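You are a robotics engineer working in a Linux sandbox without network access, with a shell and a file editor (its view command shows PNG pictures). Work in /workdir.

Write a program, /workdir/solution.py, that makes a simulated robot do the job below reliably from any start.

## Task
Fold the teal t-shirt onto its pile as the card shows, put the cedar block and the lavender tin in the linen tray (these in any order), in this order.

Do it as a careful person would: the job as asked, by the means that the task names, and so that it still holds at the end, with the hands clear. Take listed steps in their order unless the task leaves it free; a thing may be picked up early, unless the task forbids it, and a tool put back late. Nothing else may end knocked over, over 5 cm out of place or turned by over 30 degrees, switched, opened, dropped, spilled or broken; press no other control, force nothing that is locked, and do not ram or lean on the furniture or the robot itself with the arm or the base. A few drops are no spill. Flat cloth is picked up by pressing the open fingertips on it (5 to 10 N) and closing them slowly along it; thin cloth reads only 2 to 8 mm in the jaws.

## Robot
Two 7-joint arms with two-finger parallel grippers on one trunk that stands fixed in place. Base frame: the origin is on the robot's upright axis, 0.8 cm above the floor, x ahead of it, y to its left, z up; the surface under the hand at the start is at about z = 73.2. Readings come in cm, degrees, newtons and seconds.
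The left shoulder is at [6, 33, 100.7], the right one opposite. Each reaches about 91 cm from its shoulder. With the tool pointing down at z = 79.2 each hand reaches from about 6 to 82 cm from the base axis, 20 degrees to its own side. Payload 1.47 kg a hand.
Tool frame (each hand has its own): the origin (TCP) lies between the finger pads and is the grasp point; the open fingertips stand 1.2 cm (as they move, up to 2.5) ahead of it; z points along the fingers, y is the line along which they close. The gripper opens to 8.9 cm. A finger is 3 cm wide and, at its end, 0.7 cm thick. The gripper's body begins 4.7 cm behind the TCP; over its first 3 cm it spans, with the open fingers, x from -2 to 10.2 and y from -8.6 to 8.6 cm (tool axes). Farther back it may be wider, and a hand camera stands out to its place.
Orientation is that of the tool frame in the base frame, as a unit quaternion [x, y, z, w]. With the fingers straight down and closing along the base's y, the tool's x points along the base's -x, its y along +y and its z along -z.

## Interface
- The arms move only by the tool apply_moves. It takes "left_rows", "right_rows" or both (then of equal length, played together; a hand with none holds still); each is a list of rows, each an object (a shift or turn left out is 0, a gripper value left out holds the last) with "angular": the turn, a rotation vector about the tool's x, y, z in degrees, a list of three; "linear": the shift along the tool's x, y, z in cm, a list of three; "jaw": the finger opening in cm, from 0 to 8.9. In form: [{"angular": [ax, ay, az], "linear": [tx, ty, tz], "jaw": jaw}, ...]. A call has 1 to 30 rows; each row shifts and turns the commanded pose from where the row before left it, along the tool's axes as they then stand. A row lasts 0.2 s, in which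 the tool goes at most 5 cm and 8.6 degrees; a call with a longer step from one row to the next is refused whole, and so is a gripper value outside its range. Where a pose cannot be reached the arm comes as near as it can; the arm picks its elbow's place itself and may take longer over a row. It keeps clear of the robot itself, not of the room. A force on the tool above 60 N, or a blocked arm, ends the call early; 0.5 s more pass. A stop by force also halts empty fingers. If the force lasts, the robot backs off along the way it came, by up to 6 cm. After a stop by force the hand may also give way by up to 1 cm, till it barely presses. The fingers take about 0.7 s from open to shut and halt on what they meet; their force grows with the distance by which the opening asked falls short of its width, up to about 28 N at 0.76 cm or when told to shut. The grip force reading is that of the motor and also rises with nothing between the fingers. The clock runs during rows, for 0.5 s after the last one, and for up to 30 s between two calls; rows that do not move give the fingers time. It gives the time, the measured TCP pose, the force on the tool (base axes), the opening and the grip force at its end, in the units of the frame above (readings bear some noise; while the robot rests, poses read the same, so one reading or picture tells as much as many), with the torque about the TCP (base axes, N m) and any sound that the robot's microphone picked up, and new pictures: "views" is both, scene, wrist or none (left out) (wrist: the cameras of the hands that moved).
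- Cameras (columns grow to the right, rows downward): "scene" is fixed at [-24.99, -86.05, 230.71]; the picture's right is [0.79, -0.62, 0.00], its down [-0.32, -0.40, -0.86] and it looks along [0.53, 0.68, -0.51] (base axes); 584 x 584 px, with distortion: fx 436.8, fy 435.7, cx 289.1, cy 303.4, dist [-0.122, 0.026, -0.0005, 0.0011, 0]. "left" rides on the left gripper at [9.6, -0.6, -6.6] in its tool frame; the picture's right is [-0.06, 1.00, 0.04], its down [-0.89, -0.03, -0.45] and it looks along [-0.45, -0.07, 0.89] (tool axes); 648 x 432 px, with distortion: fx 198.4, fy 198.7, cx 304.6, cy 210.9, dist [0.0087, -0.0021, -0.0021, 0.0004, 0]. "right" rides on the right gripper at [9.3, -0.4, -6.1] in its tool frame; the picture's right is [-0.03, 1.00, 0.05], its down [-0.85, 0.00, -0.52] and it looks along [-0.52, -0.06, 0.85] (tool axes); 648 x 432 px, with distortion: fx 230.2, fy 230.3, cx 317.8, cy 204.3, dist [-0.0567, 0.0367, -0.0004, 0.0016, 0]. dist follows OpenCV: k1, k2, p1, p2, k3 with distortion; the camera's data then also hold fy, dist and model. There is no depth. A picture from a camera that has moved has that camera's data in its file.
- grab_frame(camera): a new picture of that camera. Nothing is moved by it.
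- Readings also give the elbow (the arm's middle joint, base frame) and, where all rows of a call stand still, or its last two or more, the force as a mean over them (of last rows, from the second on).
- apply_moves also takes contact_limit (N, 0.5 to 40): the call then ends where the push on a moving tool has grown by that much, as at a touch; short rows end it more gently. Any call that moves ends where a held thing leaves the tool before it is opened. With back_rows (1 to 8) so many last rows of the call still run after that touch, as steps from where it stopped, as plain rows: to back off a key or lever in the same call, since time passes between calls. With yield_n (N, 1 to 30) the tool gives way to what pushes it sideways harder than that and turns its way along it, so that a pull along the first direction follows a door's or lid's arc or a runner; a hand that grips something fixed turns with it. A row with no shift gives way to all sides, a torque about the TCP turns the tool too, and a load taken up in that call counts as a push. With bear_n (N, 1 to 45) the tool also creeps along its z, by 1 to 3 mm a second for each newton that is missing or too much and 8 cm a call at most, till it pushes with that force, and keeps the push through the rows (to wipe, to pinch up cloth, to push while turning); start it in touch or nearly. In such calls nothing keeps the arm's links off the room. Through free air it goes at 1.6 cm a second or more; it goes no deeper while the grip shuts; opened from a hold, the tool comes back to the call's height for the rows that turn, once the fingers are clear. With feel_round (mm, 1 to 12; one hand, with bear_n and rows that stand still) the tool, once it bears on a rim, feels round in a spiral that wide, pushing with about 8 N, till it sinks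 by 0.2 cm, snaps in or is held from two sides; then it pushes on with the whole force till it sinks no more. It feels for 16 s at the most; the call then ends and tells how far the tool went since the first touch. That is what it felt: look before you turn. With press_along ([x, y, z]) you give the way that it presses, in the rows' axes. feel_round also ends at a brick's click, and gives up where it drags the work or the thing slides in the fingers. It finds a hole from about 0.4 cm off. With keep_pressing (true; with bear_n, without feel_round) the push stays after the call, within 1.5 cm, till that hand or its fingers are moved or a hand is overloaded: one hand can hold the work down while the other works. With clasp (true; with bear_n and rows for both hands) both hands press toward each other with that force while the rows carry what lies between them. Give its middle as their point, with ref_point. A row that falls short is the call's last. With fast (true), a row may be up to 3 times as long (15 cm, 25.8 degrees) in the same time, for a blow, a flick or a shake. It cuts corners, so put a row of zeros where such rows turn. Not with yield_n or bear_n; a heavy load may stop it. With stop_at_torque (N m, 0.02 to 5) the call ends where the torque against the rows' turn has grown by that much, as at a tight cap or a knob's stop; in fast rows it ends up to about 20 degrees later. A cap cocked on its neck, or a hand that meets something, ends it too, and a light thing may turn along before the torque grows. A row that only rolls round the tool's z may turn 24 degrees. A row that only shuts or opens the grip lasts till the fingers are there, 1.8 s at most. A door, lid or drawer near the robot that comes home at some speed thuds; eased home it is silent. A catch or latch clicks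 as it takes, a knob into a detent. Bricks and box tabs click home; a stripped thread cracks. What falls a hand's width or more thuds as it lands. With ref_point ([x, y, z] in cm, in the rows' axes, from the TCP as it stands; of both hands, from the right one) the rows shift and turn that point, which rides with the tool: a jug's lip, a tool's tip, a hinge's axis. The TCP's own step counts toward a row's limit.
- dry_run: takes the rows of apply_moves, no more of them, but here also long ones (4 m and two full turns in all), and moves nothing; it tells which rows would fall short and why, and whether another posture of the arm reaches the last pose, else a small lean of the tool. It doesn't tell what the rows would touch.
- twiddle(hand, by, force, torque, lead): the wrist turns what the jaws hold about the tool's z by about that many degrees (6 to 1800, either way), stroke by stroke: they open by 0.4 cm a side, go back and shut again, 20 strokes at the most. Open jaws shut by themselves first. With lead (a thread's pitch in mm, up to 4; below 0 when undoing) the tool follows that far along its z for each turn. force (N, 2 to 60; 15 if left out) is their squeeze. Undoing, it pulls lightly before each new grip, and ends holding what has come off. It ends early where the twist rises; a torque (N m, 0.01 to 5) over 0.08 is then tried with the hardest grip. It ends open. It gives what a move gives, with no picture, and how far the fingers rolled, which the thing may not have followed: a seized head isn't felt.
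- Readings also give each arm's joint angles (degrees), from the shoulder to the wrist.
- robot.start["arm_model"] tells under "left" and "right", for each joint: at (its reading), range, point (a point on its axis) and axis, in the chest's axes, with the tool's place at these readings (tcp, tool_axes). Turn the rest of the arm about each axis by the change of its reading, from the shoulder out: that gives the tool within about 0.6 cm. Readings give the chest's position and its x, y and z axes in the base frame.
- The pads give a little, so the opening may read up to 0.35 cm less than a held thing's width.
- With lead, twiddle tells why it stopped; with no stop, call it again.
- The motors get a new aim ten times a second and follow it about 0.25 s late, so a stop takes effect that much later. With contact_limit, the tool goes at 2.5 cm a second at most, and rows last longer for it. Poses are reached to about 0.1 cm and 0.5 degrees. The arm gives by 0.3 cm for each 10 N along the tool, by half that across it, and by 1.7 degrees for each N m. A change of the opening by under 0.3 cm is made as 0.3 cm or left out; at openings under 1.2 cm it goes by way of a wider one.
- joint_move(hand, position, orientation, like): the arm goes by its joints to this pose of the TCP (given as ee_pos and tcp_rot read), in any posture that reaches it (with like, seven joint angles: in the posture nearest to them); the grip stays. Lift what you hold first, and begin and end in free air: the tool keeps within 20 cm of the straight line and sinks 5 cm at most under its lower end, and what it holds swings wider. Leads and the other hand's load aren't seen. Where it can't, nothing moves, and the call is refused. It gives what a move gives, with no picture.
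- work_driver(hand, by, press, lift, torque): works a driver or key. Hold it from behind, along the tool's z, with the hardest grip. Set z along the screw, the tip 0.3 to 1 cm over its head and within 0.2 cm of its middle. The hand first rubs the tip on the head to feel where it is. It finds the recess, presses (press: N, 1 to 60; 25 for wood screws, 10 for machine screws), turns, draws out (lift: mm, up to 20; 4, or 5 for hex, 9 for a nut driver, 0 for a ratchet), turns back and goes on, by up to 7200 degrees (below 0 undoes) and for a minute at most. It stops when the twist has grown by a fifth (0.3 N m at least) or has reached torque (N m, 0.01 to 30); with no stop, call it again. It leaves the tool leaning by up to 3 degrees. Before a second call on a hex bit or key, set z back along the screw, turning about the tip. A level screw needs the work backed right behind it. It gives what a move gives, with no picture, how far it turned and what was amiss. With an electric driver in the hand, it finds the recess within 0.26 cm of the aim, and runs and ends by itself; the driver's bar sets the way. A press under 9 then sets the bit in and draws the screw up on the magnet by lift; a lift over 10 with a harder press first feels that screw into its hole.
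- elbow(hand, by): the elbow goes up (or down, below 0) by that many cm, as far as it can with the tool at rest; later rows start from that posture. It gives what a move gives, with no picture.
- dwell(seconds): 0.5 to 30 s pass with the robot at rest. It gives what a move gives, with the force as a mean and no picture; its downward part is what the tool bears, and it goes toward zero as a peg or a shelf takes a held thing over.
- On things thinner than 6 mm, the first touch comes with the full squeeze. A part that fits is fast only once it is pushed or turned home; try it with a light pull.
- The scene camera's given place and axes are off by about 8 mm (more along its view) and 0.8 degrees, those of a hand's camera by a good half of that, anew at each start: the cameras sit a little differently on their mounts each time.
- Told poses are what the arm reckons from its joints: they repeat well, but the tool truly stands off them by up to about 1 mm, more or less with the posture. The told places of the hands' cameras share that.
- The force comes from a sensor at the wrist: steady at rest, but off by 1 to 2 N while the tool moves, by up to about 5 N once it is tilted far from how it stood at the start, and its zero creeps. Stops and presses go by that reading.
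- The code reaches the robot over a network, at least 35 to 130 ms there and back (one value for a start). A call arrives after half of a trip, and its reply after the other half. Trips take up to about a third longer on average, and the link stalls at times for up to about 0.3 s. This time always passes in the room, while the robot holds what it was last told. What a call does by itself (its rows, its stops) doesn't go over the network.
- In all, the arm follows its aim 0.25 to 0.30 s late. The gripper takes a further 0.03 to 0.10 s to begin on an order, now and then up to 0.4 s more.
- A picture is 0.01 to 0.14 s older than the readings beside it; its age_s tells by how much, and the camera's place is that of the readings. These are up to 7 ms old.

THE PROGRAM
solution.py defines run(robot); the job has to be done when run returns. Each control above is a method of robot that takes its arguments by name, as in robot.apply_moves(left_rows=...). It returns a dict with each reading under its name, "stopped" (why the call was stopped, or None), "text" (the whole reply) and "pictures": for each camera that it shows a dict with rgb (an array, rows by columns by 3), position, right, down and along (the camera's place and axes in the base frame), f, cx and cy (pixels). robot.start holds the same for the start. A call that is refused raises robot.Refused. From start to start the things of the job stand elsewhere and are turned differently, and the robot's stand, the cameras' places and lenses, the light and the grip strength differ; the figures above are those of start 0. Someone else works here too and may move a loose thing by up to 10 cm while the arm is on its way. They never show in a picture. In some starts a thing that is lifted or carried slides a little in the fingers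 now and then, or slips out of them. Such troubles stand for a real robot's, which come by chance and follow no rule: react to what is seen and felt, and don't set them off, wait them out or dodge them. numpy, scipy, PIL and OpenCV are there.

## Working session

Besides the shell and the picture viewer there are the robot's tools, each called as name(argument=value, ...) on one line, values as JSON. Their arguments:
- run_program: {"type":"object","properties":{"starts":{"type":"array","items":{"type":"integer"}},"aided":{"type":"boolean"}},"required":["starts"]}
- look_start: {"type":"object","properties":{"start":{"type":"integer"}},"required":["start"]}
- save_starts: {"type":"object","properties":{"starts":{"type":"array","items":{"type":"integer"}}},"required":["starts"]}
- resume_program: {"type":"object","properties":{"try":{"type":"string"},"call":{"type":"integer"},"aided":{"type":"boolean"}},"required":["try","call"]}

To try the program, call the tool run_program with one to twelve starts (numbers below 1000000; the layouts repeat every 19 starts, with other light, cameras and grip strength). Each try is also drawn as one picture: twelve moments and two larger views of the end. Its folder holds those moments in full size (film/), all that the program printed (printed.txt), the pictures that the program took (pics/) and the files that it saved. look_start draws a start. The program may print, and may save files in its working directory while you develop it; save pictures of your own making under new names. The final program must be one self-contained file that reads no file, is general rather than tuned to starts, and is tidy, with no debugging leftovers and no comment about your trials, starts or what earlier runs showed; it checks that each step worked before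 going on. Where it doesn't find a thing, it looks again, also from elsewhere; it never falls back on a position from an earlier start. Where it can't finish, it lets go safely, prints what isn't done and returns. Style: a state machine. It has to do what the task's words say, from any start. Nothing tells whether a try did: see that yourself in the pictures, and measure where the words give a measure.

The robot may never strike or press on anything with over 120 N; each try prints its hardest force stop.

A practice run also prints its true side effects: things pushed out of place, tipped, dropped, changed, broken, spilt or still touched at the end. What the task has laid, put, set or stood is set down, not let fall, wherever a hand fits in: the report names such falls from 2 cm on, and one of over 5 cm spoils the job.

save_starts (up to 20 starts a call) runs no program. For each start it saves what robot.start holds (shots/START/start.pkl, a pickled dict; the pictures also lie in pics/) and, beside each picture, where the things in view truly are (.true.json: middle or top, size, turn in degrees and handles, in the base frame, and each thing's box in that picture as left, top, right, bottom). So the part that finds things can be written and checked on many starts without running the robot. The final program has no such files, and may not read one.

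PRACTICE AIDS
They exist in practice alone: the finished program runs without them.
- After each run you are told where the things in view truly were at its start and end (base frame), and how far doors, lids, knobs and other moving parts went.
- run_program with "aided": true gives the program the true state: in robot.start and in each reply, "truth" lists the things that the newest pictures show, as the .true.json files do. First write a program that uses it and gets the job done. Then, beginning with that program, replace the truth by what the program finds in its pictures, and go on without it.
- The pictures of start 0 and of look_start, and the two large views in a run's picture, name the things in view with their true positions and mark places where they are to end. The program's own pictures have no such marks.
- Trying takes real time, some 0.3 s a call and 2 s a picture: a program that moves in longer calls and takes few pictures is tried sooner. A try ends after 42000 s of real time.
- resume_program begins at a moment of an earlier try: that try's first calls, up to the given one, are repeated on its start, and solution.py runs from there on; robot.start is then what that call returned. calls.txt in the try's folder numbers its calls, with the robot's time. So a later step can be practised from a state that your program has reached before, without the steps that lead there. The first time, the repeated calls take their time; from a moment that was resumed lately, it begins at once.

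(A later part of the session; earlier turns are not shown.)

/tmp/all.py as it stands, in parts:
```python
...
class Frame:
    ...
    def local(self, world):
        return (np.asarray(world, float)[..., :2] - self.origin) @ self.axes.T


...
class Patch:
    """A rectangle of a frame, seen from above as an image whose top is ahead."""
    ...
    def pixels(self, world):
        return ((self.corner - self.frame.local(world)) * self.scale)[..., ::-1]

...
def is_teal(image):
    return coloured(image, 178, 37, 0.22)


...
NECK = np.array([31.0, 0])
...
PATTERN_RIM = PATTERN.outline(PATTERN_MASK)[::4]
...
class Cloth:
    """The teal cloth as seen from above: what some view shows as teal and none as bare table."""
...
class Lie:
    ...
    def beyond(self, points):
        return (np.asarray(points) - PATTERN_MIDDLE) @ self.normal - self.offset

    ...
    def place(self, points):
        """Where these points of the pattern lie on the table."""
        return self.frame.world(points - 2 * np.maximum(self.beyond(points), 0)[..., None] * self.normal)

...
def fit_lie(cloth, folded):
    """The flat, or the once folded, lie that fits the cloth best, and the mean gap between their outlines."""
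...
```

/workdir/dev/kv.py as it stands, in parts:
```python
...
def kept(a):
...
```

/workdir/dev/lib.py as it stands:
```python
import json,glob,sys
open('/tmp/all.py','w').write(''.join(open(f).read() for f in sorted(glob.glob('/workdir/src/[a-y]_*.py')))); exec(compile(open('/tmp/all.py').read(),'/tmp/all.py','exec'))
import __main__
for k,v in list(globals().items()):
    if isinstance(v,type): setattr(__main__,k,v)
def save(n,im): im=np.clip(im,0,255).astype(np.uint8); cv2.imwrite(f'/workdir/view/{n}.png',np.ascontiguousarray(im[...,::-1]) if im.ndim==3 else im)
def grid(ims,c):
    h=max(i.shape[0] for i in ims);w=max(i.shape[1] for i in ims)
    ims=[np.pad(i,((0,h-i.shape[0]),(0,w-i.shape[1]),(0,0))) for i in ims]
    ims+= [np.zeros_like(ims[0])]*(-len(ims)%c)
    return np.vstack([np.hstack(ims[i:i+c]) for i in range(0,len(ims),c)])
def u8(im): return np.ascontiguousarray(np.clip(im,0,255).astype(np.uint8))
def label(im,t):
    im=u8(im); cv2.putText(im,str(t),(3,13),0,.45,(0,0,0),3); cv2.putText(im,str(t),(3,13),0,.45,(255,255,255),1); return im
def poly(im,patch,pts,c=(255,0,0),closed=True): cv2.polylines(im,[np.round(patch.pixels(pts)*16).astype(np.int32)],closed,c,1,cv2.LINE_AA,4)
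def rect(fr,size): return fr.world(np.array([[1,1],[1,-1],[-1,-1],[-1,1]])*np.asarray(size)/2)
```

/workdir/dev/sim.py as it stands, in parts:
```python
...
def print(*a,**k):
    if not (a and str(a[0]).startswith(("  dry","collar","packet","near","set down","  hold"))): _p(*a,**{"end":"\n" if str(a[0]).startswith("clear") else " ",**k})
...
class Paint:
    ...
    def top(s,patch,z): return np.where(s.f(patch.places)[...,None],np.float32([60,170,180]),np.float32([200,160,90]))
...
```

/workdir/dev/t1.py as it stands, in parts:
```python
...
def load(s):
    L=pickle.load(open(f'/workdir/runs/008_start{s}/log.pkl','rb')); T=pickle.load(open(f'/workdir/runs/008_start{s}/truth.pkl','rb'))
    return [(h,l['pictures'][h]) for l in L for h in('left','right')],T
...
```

```bash
cd /workdir; cat src/c_shirt.py src/f_things.py; cat dev/build.sh dev/ed.py dev/st.py dev/kv.py; cat dev/s.sh; nproc
```

```text
# ---------------------------------------------------------------- the shirt

# The shirt's outline as (from the hem toward the collar, from its middle line).
HALF_OUTLINE = np.array([(0, 13.3), (20.5, 13.3), (19, 17), (26, 21.2), (27, 20.5), (32.1, 10.8), (34.1, 6),
                         (35.3, 4.6), (34.4, 1.8)])
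NECK = np.array([31.0, 0])
OUTLINE = np.vstack([HALF_OUTLINE, HALF_OUTLINE[::-1] * [1, -1]])
PATTERN = Patch(Frame((0, 0), 0), (-12, 48), (-34, 34), 4)
PATTERN_MASK = cv2.fillPoly(np.zeros(PATTERN.shape, np.uint8), [PATTERN.pixels(OUTLINE).round().astype(int)], 1) > 0
PATTERN_DEPTH = PATTERN.depth(PATTERN_MASK) - 0.125
PATTERN_RIM = PATTERN.outline(PATTERN_MASK)[::4]
PATTERN_MIDDLE = PATTERN.places[PATTERN_MASK].mean(axis=0)
SHIRT_AREA = cv2.contourArea(OUTLINE.astype(np.float32))

Oblong = namedtuple("Oblong", "frame size filled")


class Cloth:
    """The teal cloth as seen from above: what some view shows as teal and none as bare table."""

    def __init__(self, views, patch, z):
        tops = [view.top(patch, z) for view in views]
        mask = np.any([is_teal(top) for top in tops], axis=0) & ~np.any([is_wood(top) for top in tops], axis=0)
        blobs = patch.blobs(mask, 25)
        if not blobs:
            raise Hitch("the shirt is not in view")
        self.views, self.patch, self.z = views, patch, z
        self.mask = ndimage.binary_fill_holes(blobs[0])
        self.points = patch.places[self.mask]
        self.middle = self.points.mean(axis=0)
        self.area = len(self.points) / patch.scale ** 2
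        self.rim = patch.outline(self.mask)
        self._depth = patch.depth(self.mask)

    def depth(self, places):
        return self.patch.sample(self._depth + 20, places) - 20

    def corner(self, near, out, radius=3.5):
        """Of the cloth near a place, the point that lies farthest in this direction."""
        distance = np.linalg.norm(self.points - near, axis=1)
        close = self.points[distance < max(radius, distance.min() + 2)]
        return close[close @ out > (close @ out).max() - 0.25].mean(axis=0)

    def way_out(self, place, radius=5):
        """The direction in which the cloth points at this place of its rim."""
        points = self.points[::7]
        return unit(place - points[np.linalg.norm(points - place, axis=1) < radius].mean(axis=0))

    def pointedness(self, places):
        """How good a tip the rim makes at each of these places: sharp, but with enough cloth to pinch."""
        ring = 3 * np.array([heading(angle) for angle in range(0, 360, 10)])
        flesh = np.array([self.depth(place - 2.7 * self.way_out(place)) for place in places])
        return (self.depth(places[:, None] + ring) < 0).mean(axis=1) - 0.5 * (flesh < 0.6)

    def edge(self, inside, out):
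        """Where the cloth ends on the way from a place inside it in this direction."""
        line = inside + np.arange(0, 45, 0.05)[:, None] * out
        return line[np.argmax(self.depth(line) < 0)]

    def oblong(self, yaw):
        """The rectangle that the cloth fills best, heading within 45 degrees of this yaw."""
        points = self.points[::5]
        frame = min((Frame(self.middle, trial) for trial in yaw + np.arange(-45, 45, 0.5)),
                    key=lambda trial: np.prod(np.mean(trial.local(points) ** 4, axis=0)))
        rim = frame.local(self.rim)
        size = np.ptp(rim, axis=0)
        return Oblong(Frame(frame.world(rim.min(axis=0) + size / 2), frame.yaw), size, self.area / np.prod(size))


def pattern_depth(points):
    return PATTERN.sample(PATTERN_DEPTH + 15, points) - 15


class Lie:
    """How the shirt lies: its frame (x, y, yaw) and the line (bearing, offset) beyond which it is folded over."""

    def __init__(self, values):
        self.values = np.array(values, float)
        self.frame = Frame(values[:2], values[2])
        self.normal, self.offset = heading(values[3]), values[4]

    def beyond(self, points):
        return (np.asarray(points) - PATTERN_MIDDLE) @ self.normal - self.offset

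    def opposite(self, points):
        return points - 2 * self.beyond(points)[..., None] * self.normal

    def place(self, points):
        """Where these points of the pattern lie on the table."""
        return self.frame.world(points - 2 * np.maximum(self.beyond(points), 0)[..., None] * self.normal)

    def depth(self, places):
        points = self.frame.local(places)
        return np.minimum(-self.beyond(points), np.maximum(pattern_depth(points), pattern_depth(self.opposite(points))))

    def by_larger_part(self):
        """The same lie, told so that the smaller part is the one that is folded over."""
        if self.offset >= 0:
            return self
        hem, collar = self.frame.world(self.opposite(np.array([(0.0, 0), (1, 0)])))
        return Lie((*hem, bearing(collar - hem), 180 - self.values[3], -self.offset))

    def is_bare(self, point):
        """Whether the fold leaves this point of the pattern clear of the other part."""
        return abs(self.beyond(point)) > 1.5 and pattern_depth(self.opposite(point)) < -1.5

    def gaps(self, cloth):
        """How far the cloth's rim is from this outline, and how far the pattern sticks out of the cloth."""
        return np.concatenate([self.depth(cloth.rim[::5]), np.minimum(cloth.depth(self.place(PATTERN_RIM)), 0)])


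def fit_lie(cloth, folded):
    """The flat, or the once folded, lie that fits the cloth best, and the mean gap between their outlines."""
    folds = [(angle, offset) for angle in range(0, 360, 15) for offset in (1, 4, 8, 12)] if folded else [(0, 99)]
    yaws = np.arange(0, 360, 12)
    rims = np.array([Frame(cloth.middle, yaw).local(cloth.rim[::12]) for yaw in yaws])
    grid = PATTERN.places[::6, ::6]
    guesses = []
    for fold in folds:
        lie = Lie((0, 0, 0, *fold))
        covered = grid[lie.depth(grid) > 0]
        middle = covered.mean(axis=0)
        misfits = np.abs(lie.depth(rims + middle)).mean(axis=1) + abs(len(covered) * 2.25 - cloth.area) / 200
        guesses += [(misfits[i], (*(cloth.middle - Frame((0, 0), yaws[i]).world(middle)), yaws[i], *fold))
                    for i in np.argsort(misfits)[:2]]

    def gaps(values):
        return Lie(values).gaps(cloth)

    def slopes(values):
        return np.column_stack([(gaps(values + step) - gaps(values - step)) / 0.4 for step in 0.2 * np.eye(5)])

    best = min((least_squares(gaps, values, slopes, loss="cauchy", f_scale=0.8, x_scale=[1, 1, 3, 3, 1], max_nfev=12)
                for _, values in sorted(guesses)[:8]), key=lambda fit: fit.cost)
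    return Lie(best.x).by_larger_part(), float(np.abs(best.fun).mean())


def shows_front(cloth, lie):
    """Whether the deep seam of the front's neckline shows, on the side that is away from the fold."""
    angles = np.radians(np.linspace(32, 70, 18)) * (1 if lie.normal[1] < 0 else -1)
    spokes = np.column_stack([-np.cos(angles), np.sin(angles)])
    centres = np.stack(np.meshgrid(np.arange(33.6, 35.3, 0.1), np.arange(-1.2, 1.3, 0.15)), -1).reshape(-1, 1, 2)
    patch = Patch.around(lie.place(NECK), 10, 10)
    for view in cloth.views:
        shade = cv2.GaussianBlur(np.log(view.top(patch, cloth.z).mean(axis=2) + 10), (0, 0), 1.0)
        inner, seam, outer = (patch.sample(shade, lie.place(centres + radius * spokes)) for radius in (4.85, 5.4, 5.95))
        if np.percentile(np.minimum(inner, outer) - seam, 25, axis=1).max() > 0.04:
            return True
    return False


    # ------------------------------------------------------------ states: the block and the tin

    def take_stock(self):
        """Looks into the tray and chooses the nearest thing that is not in it yet."""
        def finder(view):
            tray = find_tray(view, self.z, self.pile)
            return tray and (view, tray)

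        view, self.tray = self.seek("tray", finder, self.tray.frame.world([-15, 0]))
        patch = Patch(self.tray.frame, (-14, 2), (-15, 15), 8)
        seen = {name: find(view, patch, self.z + TRAY_FLOOR, self.in_tray(patch.places)) for name, find in FINDERS.items()}
        self.stowed = {name: thing for name, thing in seen.items() if thing}
        print('stowed', {n: (self.tray.frame.local(t.frame.origin), t.size) for n, t in self.stowed.items()})  #D
        missing = [name for name in FINDERS if name not in self.stowed]
        if not missing:
            return None
        self.wanted = min(missing, key=lambda name: self.things[name].frame.origin[1])
        self.seek_thing(self.wanted)
        return self.pick

    def pick_axes(self, hand, thing):
        """Axes at which this hand closes on the thing's narrow way; the right hand tilts as it has to in the tray."""
        easy = outward(hand, thing.frame.origin)
        yaw = easy + wrap(thing.frame.yaw - easy, 180) * (thing.size[0] > thing.size[1])
        return aim(yaw, STOW_TILT) if hand == "right" else reaching(hand, at(thing.frame.origin, self.z), yaw)

    def pick(self):
        """Takes the wanted thing: with the right hand if that reaches it well, else with the left."""
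        thing = self.things[self.wanted]
        place, axes = at(thing.frame.origin, self.z), self.pick_axes("right", thing)
        handy = abs(wrap(bearing(axes[:, 2]) - outward("right", place))) < 45 and stretch("right", place, axes) < EASY_STRETCH
        hand = "right" if handy or place[1] < -15 else "left"
        self.lift_hands()
        self.arms.move(Leg({OTHER[hand]: self.parked(OTHER[hand])}))
        for _ in range(4):
            place, axes = thing.frame.origin, self.pick_axes(hand, thing)
            view, = self.look({hand: Goal(at(place - 14 * axes[:2, 2], self.z + 7), axes, WIDE)})
            keep('near', ([view], self.work, self.z, self.arms.reply.get('truth')))  #D
            thing = FINDERS[self.wanted](view, Patch.around(place, 15, 8), self.z, True)
            if not thing:
                raise Hitch(f"the {self.wanted} is no longer where it was")
            self.things[self.wanted] = thing
            print('near', hand, thing.frame.origin, round(thing.frame.yaw), thing.size, *[(t['centre'], t['yaw']) for t in self.robot.dry_run(left_rows=[{}]).get('truth', []) if t['name'] == self.wanted])  #D
            if length(thing.frame.origin - place) < 1.5 and abs(self.pick_axes(hand, thing)[:, 1] @ axes[:, 1]) > 0.97:
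                break
        axes = self.pick_axes(hand, thing)
        tip = at(thing.frame.origin - 2 * axes[:2, 2], self.z + 0.3)
        self.arms.move(Leg({hand: Goal(tip + 3.5 * UP, axes, min(thing.size[1] + 2.8, WIDE))}))
        if self.arms.move(Leg({hand: Goal(tip)}, step=0.5), contact_limit=4) and self.arms.tip(hand)[2] > self.z + 0.8:
            raise Hitch(f"the fingers came down on the {self.wanted}")
        self.arms.move(Leg({hand: Goal(tip + 0.05 * UP, None, 0.0)}, rows=6, ramp=True))
        self.carrier = hand
        self.bring(Leg({hand: Goal(at(tip, self.z + CARRY_HEIGHT))}, step=1.5))
        return self.stow if hand == "right" else self.pass_on

    def bring(self, *legs):
        self.arms.move(*legs)
        if self.arms.gap(self.carrier) < 1.4:
            raise Hitch(f"the {self.wanted} is not in the fingers")

    def set_down(self, floor):
        """Lowers what is carried till it stands, lets go of it and lifts the hand."""
        hand, tip = self.carrier, self.arms.tip(self.carrier)
        if not self.arms.move(Leg({hand: Goal(at(tip, floor + 1.2))}, step=0.5),
                              Leg({hand: Goal(at(tip, floor - 1))}, step=0.2), contact_limit=3):
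            raise Hitch(f"the {self.wanted} found no ground")
        tip = self.arms.tip(hand)
        print('set down at', round(tip[2] - floor, 2))  #D
        self.carrier = None
        self.arms.move(Leg({hand: Goal(tip + 0.05 * UP, None, min(self.arms.gap(hand) + 1.8, WIDE))}, rows=4, ramp=True),
                       Leg({}), Leg({hand: Goal(tip + 3 * UP)}, rows=2), Leg({hand: Goal(at(tip, self.z + 15))}))

    def pass_on(self):
        """Sets the thing down in the middle, turned so that the right hand can take it."""
        place = self.work.world([14, np.clip(self.work.local([60, 4])[1], -10, 14)])
        axes = self.arms.axes("left")
        swing = wrap(outward("right", place) - 20 - bearing(axes[:, 0]))
        self.bring(Leg({"left": Goal(at(place, self.z + CARRY_HEIGHT), turn("z", swing) @ axes)}, step=3))
        self.set_down(self.z)
        self.things[self.wanted] = self.things[self.wanted]._replace(frame=Frame(place, bearing(axes[:, 0]) + swing))
        return self.pick

    def stow(self):
        """Carries the thing over the tray's side wall into the free room behind the pile and sets it down."""
        tray, half = self.tray.frame, self.tray.width / 2
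        taken = [tray.local(thing.frame.origin)[1] for thing in self.stowed.values()]
        left = 4.6 if taken and taken[0] < 0 else -4.6
        ahead = -self.things[self.wanted].size[0] / 2 - 2.2
        axes = aim(tray.yaw, STOW_TILT)
        self.bring(*[Leg({"right": Goal(at(tray.world([ahead, side]), self.z + CARRY_HEIGHT), axes)}, step=3)
                     for side in (half + 9, left)])
        self.set_down(self.z + TRAY_FLOOR)
        return self.take_stock

    # ------------------------------------------------------------ after a hitch

    def recover(self):
        """Sets down what the hands hold, cloth in the middle of the free room, and lifts them."""
        if self.carrier and self.arms.gap(self.carrier) > 1.4:
            self.set_down(self.z)
        self.carrier = None
        holders = [hand for hand in HANDS if self.arms.jaw[hand] == 0 and self.holding([hand])
                   and self.arms.tip(hand)[2] > self.z + 5][:1]
        others = {hand: self.arms.tip(hand) for hand in HANDS if hand not in holders}
        self.arms.move(Leg({hand: Goal(tip + 0.4 * UP, None, max(self.arms.jaw[hand], 4.0))
                            for hand, tip in others.items()}, rows=3),
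                       Leg({hand: Goal(at(tip, max(tip[2], self.z + 15))) for hand, tip in others.items()}))
        for hand in holders:
            self.arms.swing(OTHER[hand], self.parked(OTHER[hand]))
            self.arms.swing(hand, self.carried(hand, self.spot(20, 0, 42)))
            self.trail(hand, SIDE[hand])


cd /workdir/src; cat [a-z]_*.py > ../solution.py; python3 -m py_compile ../solution.py
A,B,C,D,E,F,Z=['/workdir/src/'+n+'.py' for n in 'a_base b_eyes c_shirt d_job e_fold f_things z_dev'.split()]
def sub(f,a,b,c=1):
    s=open(f).read(); assert s.count(a)>=1,(f,a); open(f,'w').write(s.replace(a,b) if c==0 else s.replace(a,b,c))
def between(f,a,b,new):
    s=open(f).read(); i=s.index(a); j=s.index(b,i+1); open(f,'w').write(s[:i]+new+s[j:])
"""st.py RUN [starts]: one line a start"""
import sys,glob,re
for d in sorted(glob.glob(f'/workdir/runs/{int(sys.argv[1]):03d}_*'),key=lambda d:int(d.split('start')[1].split('_')[0])):
    s=d.split('start')[1]
    if sys.argv[2:] and s not in sys.argv[2:]: continue
    o=[]; t=0
    for l in open(d+'/printed.txt'):
        l=re.sub(r' +',' ',l.strip()).replace('[ ','[').replace(' ]',']'); w=l.split()
        if not w: continue
        if w[0]=='STATE':
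            t=w[3]
            if w[1] not in('inspect','survey','find_room','spread','lay_out'): o.append('>'+{'untangle':'U','fold_far_side':'FAR','fold_side':'SIDE','hang_by_cuffs':'C','check_stack':'','smooth':'PAT','turn_strip':'TURN','fold_hem':'HEM'}.get(w[1],w[1]))
        elif w[0]=='misfit': o.append('m'+w[1]+(re.search(r'\[.*\]',l)[0].replace('[116.7 85.7]','flat')+{'True':'D','False':'U','None':'?'}[w[-1]] if len(w)>2 else ''))
        elif w[0]=='spread': o.append(f">S{w[1][0]}{'f'*(w[3]=='True')}{w[5]}")
        elif w[0]=='oblong': o.append(' '.join(w[1:4]))
        elif w[0] in('HITCH','HITCH2','CRASH'): o.append('!'+re.sub(r'stopped in row \d+ |; the commanded.*','',l[6:])[:70]+'!')
        elif w[0]=='on': o.append(l[8:])
        elif w[0]=='TRUE' and o and 'yaw' in o[-1]: o.append('top'+w[2])
        elif w[0] in('span','NOTE','Not'): o.append(' '.join(w[w[0]!='Not':]))
    print(s+':',*o,'t',t)
"""kv.py cols scale run_start/idx[,idx]|slice|name ... : top views of kept looks"""
from lib import *
def kept(a):
    d,sel=a.split('/'); r,s=d.split('_'); fs=[]
    for d in sorted(glob.glob(f'/workdir/runs/{int(r):03d}_start{s}'),key=lambda d:(len(d),d)):
        f=sorted(glob.glob(d+'/k*.pkl'))
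        if sel[0].isalpha():
            n,*sl=sel.split('@'); f=[x for x in f if any(k in os.path.basename(x) for k in n.split('+'))]
            if sl: f=eval('f['+sl[0]+']')
        else: f=eval('f['+sel+']') if ':' in sel else [x for x in f if int(os.path.basename(x)[1:4]) in eval('['+sel+']')]
        fs+=f
    return [(x.split('start')[1].replace('/k0','/')[:-4],pickle.load(open(x,'rb'))) for x in fs]
def mosaic(views,pa,z):
    tops=np.array([v.top(pa,z) for v in views]); cost=np.array([np.linalg.norm(pa.places-v.position[:2],axis=-1)+100*~(is_teal(t)|is_wood(t))+300*(t.sum(2)==0) for v,t in zip(views,tops)])
    return u8(np.take_along_axis(tops,cost.argmin(0)[None,...,None],0)[0])
if __name__=='__main__':
    c=int(sys.argv[1]); sc=float(sys.argv[2]); ims=[]; R=float(os.environ.get('R',0))
    for a in sys.argv[3:]:
        for n,k in kept(a):
            if len(k)!=4: continue
            views,work,z,_=k; pa=Patch(work,(-4,47),(-32,32),sc)
            if R: pa=Patch.around(Cloth(views,Patch(work,(-5,48),(-55,60),3),z).middle,R,sc)
            ims.append(label(mosaic(views,pa,z+.3),n))
    save('a',grid(ims,c))
V=1 python3 /workdir/dev/s1.py "$@" 2>&1 | sed 's/strip \[[^c]*//; s/the arm would meet the other arm//; s/  */ /g' | tr -d '\n' | sed 's/ t [0-9]*/\n/g' | cut -c1-260
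2
```

```bash
cd /workdir/dev; python3 st.py 23; python3 kv.py 7 3.4 23_1/cloth@1:8 23_4/cloth@1:8 23_5/cloth@1:8 23_9/cloth@1:8 23_18/cloth@1:8 23_2/cloth@1:5 23_6/cloth@1:8
```

```text
0: >U 41.4 m0.52[-8.5 15.9]? >C 40.8 m0.58[27. -4.]? >Sr73 m0.44[4.4 5.9]U >Srf26 m0.38[7.2 7.2]D >SIDE [33.4 14.2] 0.92 >TURN [35. 14.7] 0.87 >HEM [18.4 15.2] 0.85 >stack > [-8.7 -8.1] [9.4 5.7] [18.4 13.8] 0.89 yaw 2 top8.2 >PAT > [-8.9 -7.9] [9.2 6.1] [18.2 13.9] 0.89 yaw 0 top7.5 t 303.1
1: >U 39.1 m0.32[-10.3 14.7]U >C 36.0 m0.55[25.5 -5.5]? >Slf-71 m1.2 >U 38.6 m0.2[25.1 -5.8]? >Slf-72 !(right hand): the force on the tool passed its limit at 60 N (the read! m0.21[25.1 -5.8]? >Slf-73 m0.42[8.2 9.2]U >U 38.0 t 288.4
2: >U 39.5 m0.24[26. -5.]? >Srf72 m0.3[8.2 7.9]U >Srf-18 m0.26[6.5 7.9]D >SIDE [33.7 14.8] 0.91 >TURN [34.7 14.6] 0.93 >HEM [17.9 15.7] 0.93 >stack > [-9.5 -7.6] [9.7 8.3] [18.8 15.8] 0.86 yaw 4 top9.7 >PAT > [-9.7 -7.6] [9. 8.8] [18.4 16.1] 0.87 yaw 4 top7.6 t 263.6
3: >U 40.8 m0.21[23.3 -7.7]? >Sr66 m0.67[18.7 -10.4]? >C >U 33.1 38.6 m0.57[-13.4 12.4]? >C 42.1 m0.27[23.7 -7.3]? >Sr66 !a pinch took no cloth! m0.38[23.7 -7.3]? >Sr63 !a pinch took no cloth! m0.4[23.6 -7.4]? >Sr62 !(right hand): the held thing left the tool! t 286.2
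4: >U 40.9 m0.21[-8.6 15.5]U >C 38.3 m0.45[25.1 -5.9]? >Srf76 m0.91 >U 35.4 35.7 36.8 m0.52[2.6 -0.3]? >C >U 35.9 36.6 t 261.9
5: >U 38.4 m0.23[24.1 -6.7]? >Slf-67 m0.28[7. 8.8]D >Slf27 m0.35[3.8 9.1]U >Slf30 m0.61[2.4 9.3]? >C >U 40.3 m0.27[26.2 -4.8]? >Srf68 m0.36[8.6 10.1]D >U 36.8 t 288.1
6: >U 40.0 m0.23[-7.8 15.9]D >C 37.3 m0.54[25.3 -5.7]? >Srf76 m0.34[5.3 9.3]? >C >U 41.7 m0.18[-8.3 15.9]D >C 39.4 m0.38[24.7 -6.3]? >Srf64 m0.26[6. 9.8]D >Srf-28 m0.5[5.9 9.5]? >C >U 36.7 t 281.5
7: >U 32.8 37.4 m0.67[-2.2 1.8]? >C !(left hand): the arm was blocked (hand on the other arm)! m0.73[-2.8 2.6]? >C 43.9 m0.38[25. -6.]? >Sl-62 !(left hand): the held thing left the tool! >U 39.0 m0.37[-11.1 9.8]? >C !a pinch took no cloth! m0.47[-11. 9.7]? >C !the cloth is not in the fingers! t 267.9
9: >U 38.5 m0.38[10.7 -5.]? >C 30.4 m0.73[23.5 -3.8]? >U 41.3 m0.2[25.5 -5.5]? >Srf73 m0.53[7.3 8.]U >Srf-22 m0.52[5.2 8.1]D >Srf-23 m0.81 >U 42.9 t 248.7
11: m0.07flatU >Slf-74 m0.13[8.8 10.5]D >U 43.0 m0.17[-8.2 15.5]D >C 38.4 m0.51[24.8 -6.2]? >Slf-69 m1.15 >U 36.2 m0.33[25.2 -5.7]? >Slf-71 m1.11 >U 40.3 t 250.8
17: >U 37.5 m0.34[10.7 -5.]? >C >U 36.5 m0.66[15.8 -10.7]? >C 41.7 >U 43.2 m0.31[-10.7 13.4]D >C 41.3 m0.44[23.6 -7.4]? >Sl-67 !a pinch took no cloth! m0.53[23.5 -7.4]? >Sl-64 t 276.1
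18: >U 40.3 m0.26[-7.3 15.6]D >C 35.4 m0.71[25. -6.]? >Slf-73 m1.22 >U 39.9 m0.32[22.8 -8.2]? >Slf-71 !a pinch took no cloth! m0.39[22.8 -8.2]? >Srf64 m1.16 >U 39.0 t 252.2
```

View /workdir/view/a.png

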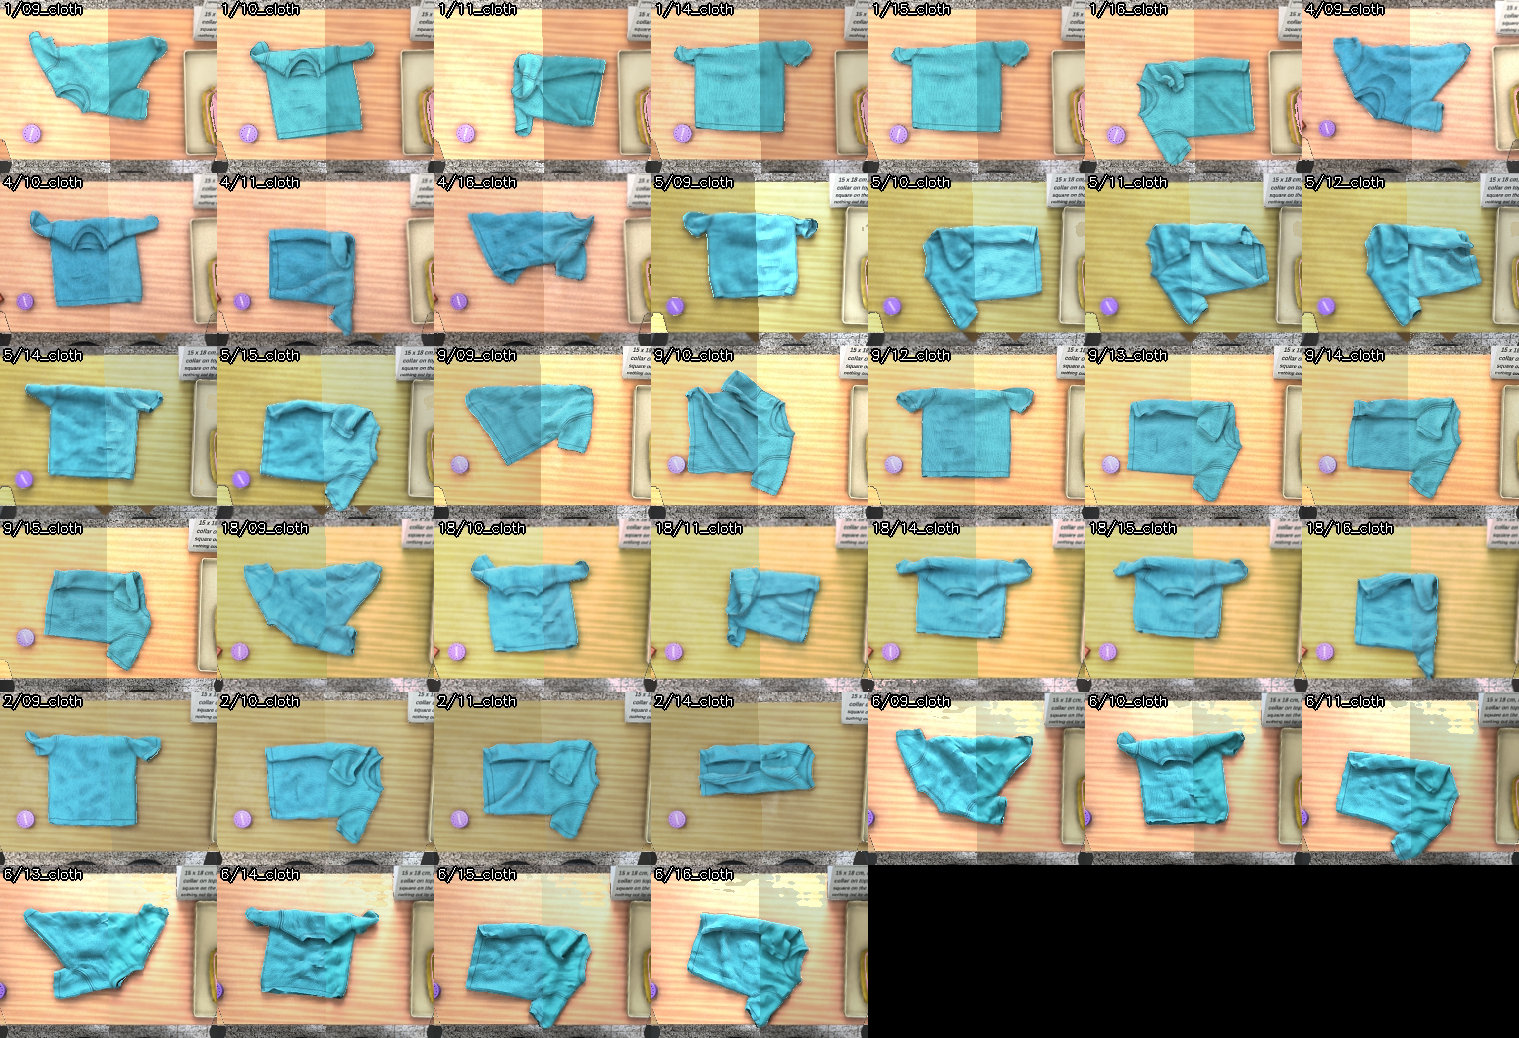

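```bash
cd /workdir/dev; cat lib.py; cat s1.py; cat lv.py; grep -h "^z " ../runs/023_*/printed.txt | cut -c1-90; python3 - <<'E'
import pickle,glob
from lib import *
k=pickle.load(open('/workdir/runs/023_start2/k010_cloth.pkl','rb'))
for t in k[3] or []:
    if 'teal' in t['name']: print(t)
print(k[3] is None)
E
```

```text
import json,glob,sys
open('/tmp/all.py','w').write(''.join(open(f).read() for f in sorted(glob.glob('/workdir/src/[a-y]_*.py')))); exec(compile(open('/tmp/all.py').read(),'/tmp/all.py','exec'))
import __main__
for k,v in list(globals().items()):
    if isinstance(v,type): setattr(__main__,k,v)
def save(n,im): im=np.clip(im,0,255).astype(np.uint8); cv2.imwrite(f'/workdir/view/{n}.png',np.ascontiguousarray(im[...,::-1]) if im.ndim==3 else im)
def grid(ims,c):
    h=max(i.shape[0] for i in ims);w=max(i.shape[1] for i in ims)
    ims=[np.pad(i,((0,h-i.shape[0]),(0,w-i.shape[1]),(0,0))) for i in ims]
    ims+= [np.zeros_like(ims[0])]*(-len(ims)%c)
    return np.vstack([np.hstack(ims[i:i+c]) for i in range(0,len(ims),c)])
def u8(im): return np.ascontiguousarray(np.clip(im,0,255).astype(np.uint8))
def label(im,t):
    im=u8(im); cv2.putText(im,str(t),(3,13),0,.45,(0,0,0),3); cv2.putText(im,str(t),(3,13),0,.45,(255,255,255),1); return im
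def poly(im,patch,pts,c=(255,0,0),closed=True): cv2.polylines(im,[np.round(patch.pixels(pts)*16).astype(np.int32)],closed,c,1,cv2.LINE_AA,4)
def rect(fr,size): return fr.world(np.array([[1,1],[1,-1],[-1,-1],[-1,1]])*np.asarray(size)/2)
from sim import *
import lib
def lie_at(j,a,l,yaw,fold=(0,99)): return Lie((*j.work.world([a,l]),j.work.yaw+yaw,*fold))
for name in sys.argv[1:]:
  if '=' in name: exec(name,vars(lib)); continue
  for i,c in enumerate(CASES):
    j=make(Job,*c); sg=-1 if name[-1]=='-' else 1; st=name.strip('+-'); j.face_down=None; lib.FORCE=None
    j.lie=lie_at(j,10.5 if lib.WAY<0 else 23.5,-17.5*sg,90*sg,(-lib.WAY*90*sg,7.5)); fr=j.lie.frame
    if st in('flatL','flatR'): j.lie=lie_at(j,2.5,0,0); lib.FORCE=(1 if st[-1]=='L' else -1,'left' if sg>0 else 'right'); st='spread'
    if st=='diag': j.lie=lie_at(j,39.5,-9.6*sg,144*sg,(-143*sg,3.2)); st='spread'
    if st=='cuffs': j.lie=lie_at(j,39.5,3-9.6*sg,144*sg,(-143*sg,3.2)); st='hang_by_cuffs'
    j.shape=lambda p:j.lie.depth(p)>0
    if st in('fold_hem','stack'): k=sg if st=='fold_hem' else lib.__dict__.get('K',1); fr=Frame(j.work.world([3.8,np.clip(j.work.local([50,-lib.HEM_ASIDE*k])[1],-9,9)]),c[2]/2+22*k)
    if st in('fold_hem','turn_strip'): j.shape=box(fr,(0,35),7.5)
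    if st=='stack': j.shape=box(fr,(5.5,23.3),7.5); 
    print(name,c,end=' ')
    try:
        j.cloth=j.look_at_cloth(); j.oblong=j.cloth.oblong(fr.yaw)
        if st=='pick':
            j.robot.g=3; j.wanted='cedar block'; j.things[j.wanted]=Thing(Frame(j.work.world([8,38]),i*30+5*sg),np.array([6,3.])); FINDERS[j.wanted]=lambda *a:j.things[j.wanted]
            x=j.pick
            while x!=j.take_stock: x=x()
        else:
            x=getattr(j,st)(); print(x.__name__[:3])
            if x==j.lay_out: x()
        j.look_at_cloth()
    except Hitch as e: print('HITCH',e,end=' ')
    print(f'clear {j.robot.clear:.0f} body {j.robot.body:.0f} wind {j.robot.wind.astype(int)} t {j.robot.t:.0f}')
"""lv.py cols scale run_start/sel: laid shirts, close, single view, with the intended outline"""
from kv import *
ims=[]
for a in sys.argv[3:]:
  for n,k in kept(a):
    if len(k)!=4: continue
    views,work,z,_=k; pa=Patch(work,(float(os.environ.get('A0',0)),float(os.environ.get('A1',35))),(-22,22),float(sys.argv[2])); im=views[int(os.environ.get('V',0))].top(pa,z+.5)
    m=is_teal(im); g=im.mean(2); lo,hi=np.percentile(g[m],[1,97]); im=np.where(m[...,None],((g-lo)/(hi-lo)*200+30)[...,None]*[.6,1,1],im*.6); im=u8(im)
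    c=int(os.environ.get('C',0))
    if c: poly(im,pa,Lie((*work.world([NEAR_FOLD+HALF_WIDTH,-c*17.5]),work.yaw+90*c,90*c,HALF_WIDTH)).place(PATTERN_RIM),(255,255,0))
    ims.append(label(im,n))
save('a',grid(ims,int(sys.argv[1])))
z 73.2 work [48.7  4.3] 1.5 room -24.0 25.5 pile [ 63.4 -32.1] 1.0 [17.1 15.8] [61.  33.1]
z 74.92 work [ 50.2 -11. ] -3.0 room -21.4 19.4 pile [ 60.6 -47.2] -1.5 [17.  15.9] [59.4 
z 74.28 work [48.8 -8.3] -4.0 room -30.9 21.0 pile [ 59.6 -53.6] -8.0 [17.  15.8] [59.9 15
z 74.92 work [48.3 -0.1] 1.0 room -28.5 24.8 pile [ 63.8 -42. ] 1.5 [17.3 16. ] [54.3 27.8
z 74.38 work [51.  -0.4] 5.5 room -30.2 22.0 pile [ 69.2 -42.2] 1.5 [17.2 15.9] [56.8 25.3
z 73.74 work [50.1  0.2] -2.5 room -30.1 21.4 pile [ 62.  -42.5] -6.5 [17.  15.8] [60.9 24
z 73.51 work [49.4 12.6] 3.0 room -24.0 23.2 pile [ 65.9 -24.1] 0.0 [17.2 16. ] [56.5 39.3
z 73.58 work [48.1  9. ] 5.5 room -23.5 21.5 pile [ 65.4 -27. ] 8.5 [17.2 15.9] [55.1 34.2
z 74.12 work [50.6  9.2] 5.5 room -23.8 21.8 pile [ 68.2 -26.8] 3.5 [16.9 15.8] [56.1 34.7
z 73.16 work [51.9 10.4] 6.5 room -24.0 29.7 pile [ 69.7 -25.2] 5.5 [17.1 15.9] [58.4 44.1
z 74.83 work [49.5 -2.3] -1.5 room -31.0 25.6 pile [ 61.8 -45.1] -11.0 [16.9 15.7] [61.1 2
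z 74.58 work [49.8  0.2] -2.5 room -25.5 21.2 pile [ 61.4 -39.3] -4.5 [17.  15.8] [63.1 23
{'name': 'teal baby t-shirt', 'centre': [70.9, -1.2, 74.3], 'corners': [[61.0, 15.8, 73.9], [53.5, -9.6, 74.1], [77.2, -17.7, 74.0], [80.9, 16.6, 74.9]], 'top_z': 76.2, 'own_corners': [[77.3, 15.5, 75.0], [61.0, 15.7, 74.8], [52.8, -8.7, 74.2], [70.0, -8.6, 74.6]], 'lies_open': 0.76, 'neck': [72.7, -16.5, 73.9]}
False
```

```bash
cd /workdir/dev; cat sim.py; cat > tv.py <<'E'
"""tv.py cols scale run_start/sel: contrast close-ups with the fitted lie and the true neck and corners"""
from kv import *
ims=[]
for a in sys.argv[3:]:
  for n,k in kept(a):
    if len(k)!=4: continue
    views,work,z,tr=k; cl=Cloth(views,Patch(work,(-5,48),(-70,70),5),z+.3); c=work.local(cl.middle); R=float(os.environ.get('R',22))
    pa=Patch(work,(c[0]-R+2,c[0]+R-4),(c[1]-R,c[1]+R),float(sys.argv[2])); im=views[int(os.environ.get('V',0))].top(pa,z+.5)
    m=is_teal(im); g=im.mean(2); lo,hi=np.percentile(g[m],[1,97]); im=np.where(m[...,None],((g-lo)/(hi-lo)*200+30)[...,None]*[.6,1,1],im*.6); im=u8(im)
    if os.environ.get('FIT','1')=='1':
        lie,mis=fit_lie(cl,True); poly(im,pa,lie.place(PATTERN_RIM),(255,255,0)); cv2.circle(im,tuple(pa.pixels(lie.place(np.array([34.4,0]))).astype(int).tolist()),3,(255,255,0),-1)
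        n+=f' m{mis:.2f} {-lie.beyond(np.array([(0,0),NECK]))}'
    for t in tr or []:
        if 'teal' in t['name']:
            for p in [t['neck']]+t['own_corners']: cv2.circle(im,tuple(pa.pixels(np.array(p[:2])).astype(int).tolist()),3,(255,0,0),-1)
            n+=f" top{t['top_z']-z:.1f}"
    ims.append(label(im,n))
save('a',grid(ims,int(sys.argv[1])))
E
python3 tv.py 4 9 23_1/16 23_2/10,11 23_5/10,11,15 23_9/13,14 23_6/11,15,16 23_11/cloth@1:2
```

```text
"""kinematic robot with min-norm IK, limits and a capsule model; synthetic cloth"""
from lib import *
exec(open('/workdir/dev/kin.py').read())
_s=pickle.load(open('/workdir/shots/0/start.pkl','rb'))
A={h:Arm(_s['arm_model'][h],_s['chest position'],_s['chest axes']) for h in HANDS}
Arms.show=lambda *a:None; Job.truth=Job.report=Job.snap=lambda s:None
if os.environ.get('Q'): Arms.show=lambda s,*a:_p(*[(s.tip(h).astype(int).tolist(),s.joints(h).astype(int).tolist()) for h in HANDS],' t 0')
def keep(*a): pass
_p=print
def print(*a,**k):
    if not (a and str(a[0]).startswith(("  dry","collar","packet","near","set down","  hold"))): _p(*a,**{"end":"\n" if str(a[0]).startswith("clear") else " ",**k})
import lib; lib.print=print; lib.keep=keep
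class R:
    g=.3
    class Refused(Exception): pass
    def __init__(s):
        s.Q={h:np.radians([15,-29,-2,140,-11,41,20.]) for h in HANDS}; s.P={h:[*A[h].fk(s.Q[h])[:2],8.9] for h in HANDS}; s.t=0; s.start=s.rep(); s.clear=99; s.wind=0; s.body=99
    def rep(s,stop=None,text=''):
        r=dict(time_s=s.t,stopped=stop,text='time_s\n'+text,pictures={})
        for h,(p,M,j) in s.P.items(): r.update({h+'_ee_pos':p.tolist(),h+'_tcp_rot':Rotation.from_matrix(M).as_quat().tolist(),h+'_finger_gap':max(j,s.g),h+'_force':[0,0,0],h+'_joint angles':np.degrees(s.Q[h]),h+'_grasp_force':5})
        return r
    def play(s,rows,real):
        for i in range(len(next(iter(rows.values())))):
            n=int(max(max(length(r[i].get('linear',[0]))/5.01,length(r[i].get('angular',[0]))/12) for r in rows.values()))+1; P0=dict(s.P)
            for f in np.arange(1,n+1)/n:
                for h,rr in rows.items():
                    r=rr[i]; p,M,j=P0[h]; p=p+M@(f*np.array(r.get('linear',[0,0,0]))); M=M@Rotation.from_rotvec(f*np.array(r.get('angular',[0,0,0])),degrees=True).as_matrix()
                    q,e,a=A[h].ik(p,M,s.Q[h],it=15); s.Q[h]=q; s.P[h]=[p,M,r.get('jaw',j)]
                    if e>.4 or a>3: s.P[h][:2]=A[h].fk(q)[:2]; return f'{h} row {i+1} short {e:.1f} {a:.0f} q{np.degrees(q).astype(int)}'
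                c=clearance(A,s.Q)
                if real: s.clear=min(s.clear,c[0]); s.wind=np.max([s.wind+np.zeros(4),*[np.degrees(np.abs(q[[0,2,4,6]])) for q in s.Q.values()]],0); s.body=min(s.body,*[trunk(A[h],s.Q[h]) for h in rows])
                if c[0]<float(os.environ.get('CL',1.5)): return f'row {i+1} the arm would meet the other arm {c[1:]}'
    def apply_moves(s,left_rows=None,right_rows=None,contact_limit=None,**k):
        rows={h:r for h,r in zip(HANDS,(left_rows,right_rows)) if r}; s.t+=.2*len(left_rows or right_rows)+.7
        for rr in rows.values():
            for r in rr: assert len(rr)<=30 and length(r['linear'])<=5 and length(r['angular'])<=8.6,r
        m=s.play(rows,True)
        if m: print('   !',m,end=' ')
        return s.rep('touch' if contact_limit==3 else None,'out of reach '+m if m else '')
    def dry_run(s,left_rows=None,right_rows=None):
        P,Q=dict(s.P),dict(s.Q); m=s.play({h:r for h,r in zip(HANDS,(left_rows,right_rows)) if r},False); s.P,s.Q=P,Q
        assert len(left_rows or right_rows)<=30
        if m and os.environ.get('V'): _p('\n   dry:',m.replace('np.int64',''),end='')
        return dict(text='fall short' if m else '')
    def joint_move(s,hand,position,orientation,like=None):
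        M=Rotation.from_quat(orientation).as_matrix(); q,e,a=A[hand].ik(np.array(position),M,np.radians(like))
        if e>.3: raise s.Refused('no')
        s.Q[hand]=q; s.P[hand]=[np.array(position),M,s.P[hand][2]]; s.t+=2.5; return s.rep()
    def dwell(s,seconds): return s.rep()
class Paint:
    def __init__(s,f): s.f=f
    def top(s,patch,z): return np.where(s.f(patch.places)[...,None],np.float32([60,170,180]),np.float32([200,160,90]))
def box(fr,a,l): return lambda p:(fr.local(p)[...,0]>a[0])&(fr.local(p)[...,0]<a[1])&(np.abs(fr.local(p)[...,1])<l)
def make(cls,x,y,yaw):
    j=cls(R()); j.z=74.; j.work=Frame((x,y),yaw); j.table=Patch(j.work,(-5,48),(-52,60),3)
    j.look_at_pile=lambda:j.look_down(j.pile.frame.origin+3*j.work.ahead,32); j.tray=Tray(Frame(j.work.world([33,-38]),yaw),23.); j.pile=Pile(Frame(j.work.world([13,-44] if os.environ.get("E") else [12,-38]),yaw),np.array([17.1,15.8]),78.4)
    j.view=lambda h:Paint(j.shape); return j
CASES=[(49.1,-8.5,-3.5)] if os.environ.get("E") else [(45,-10,-6),(50,-10,6),(45,0,7),(50,0,-7),(45,12,-5),(50,12,5)]
```

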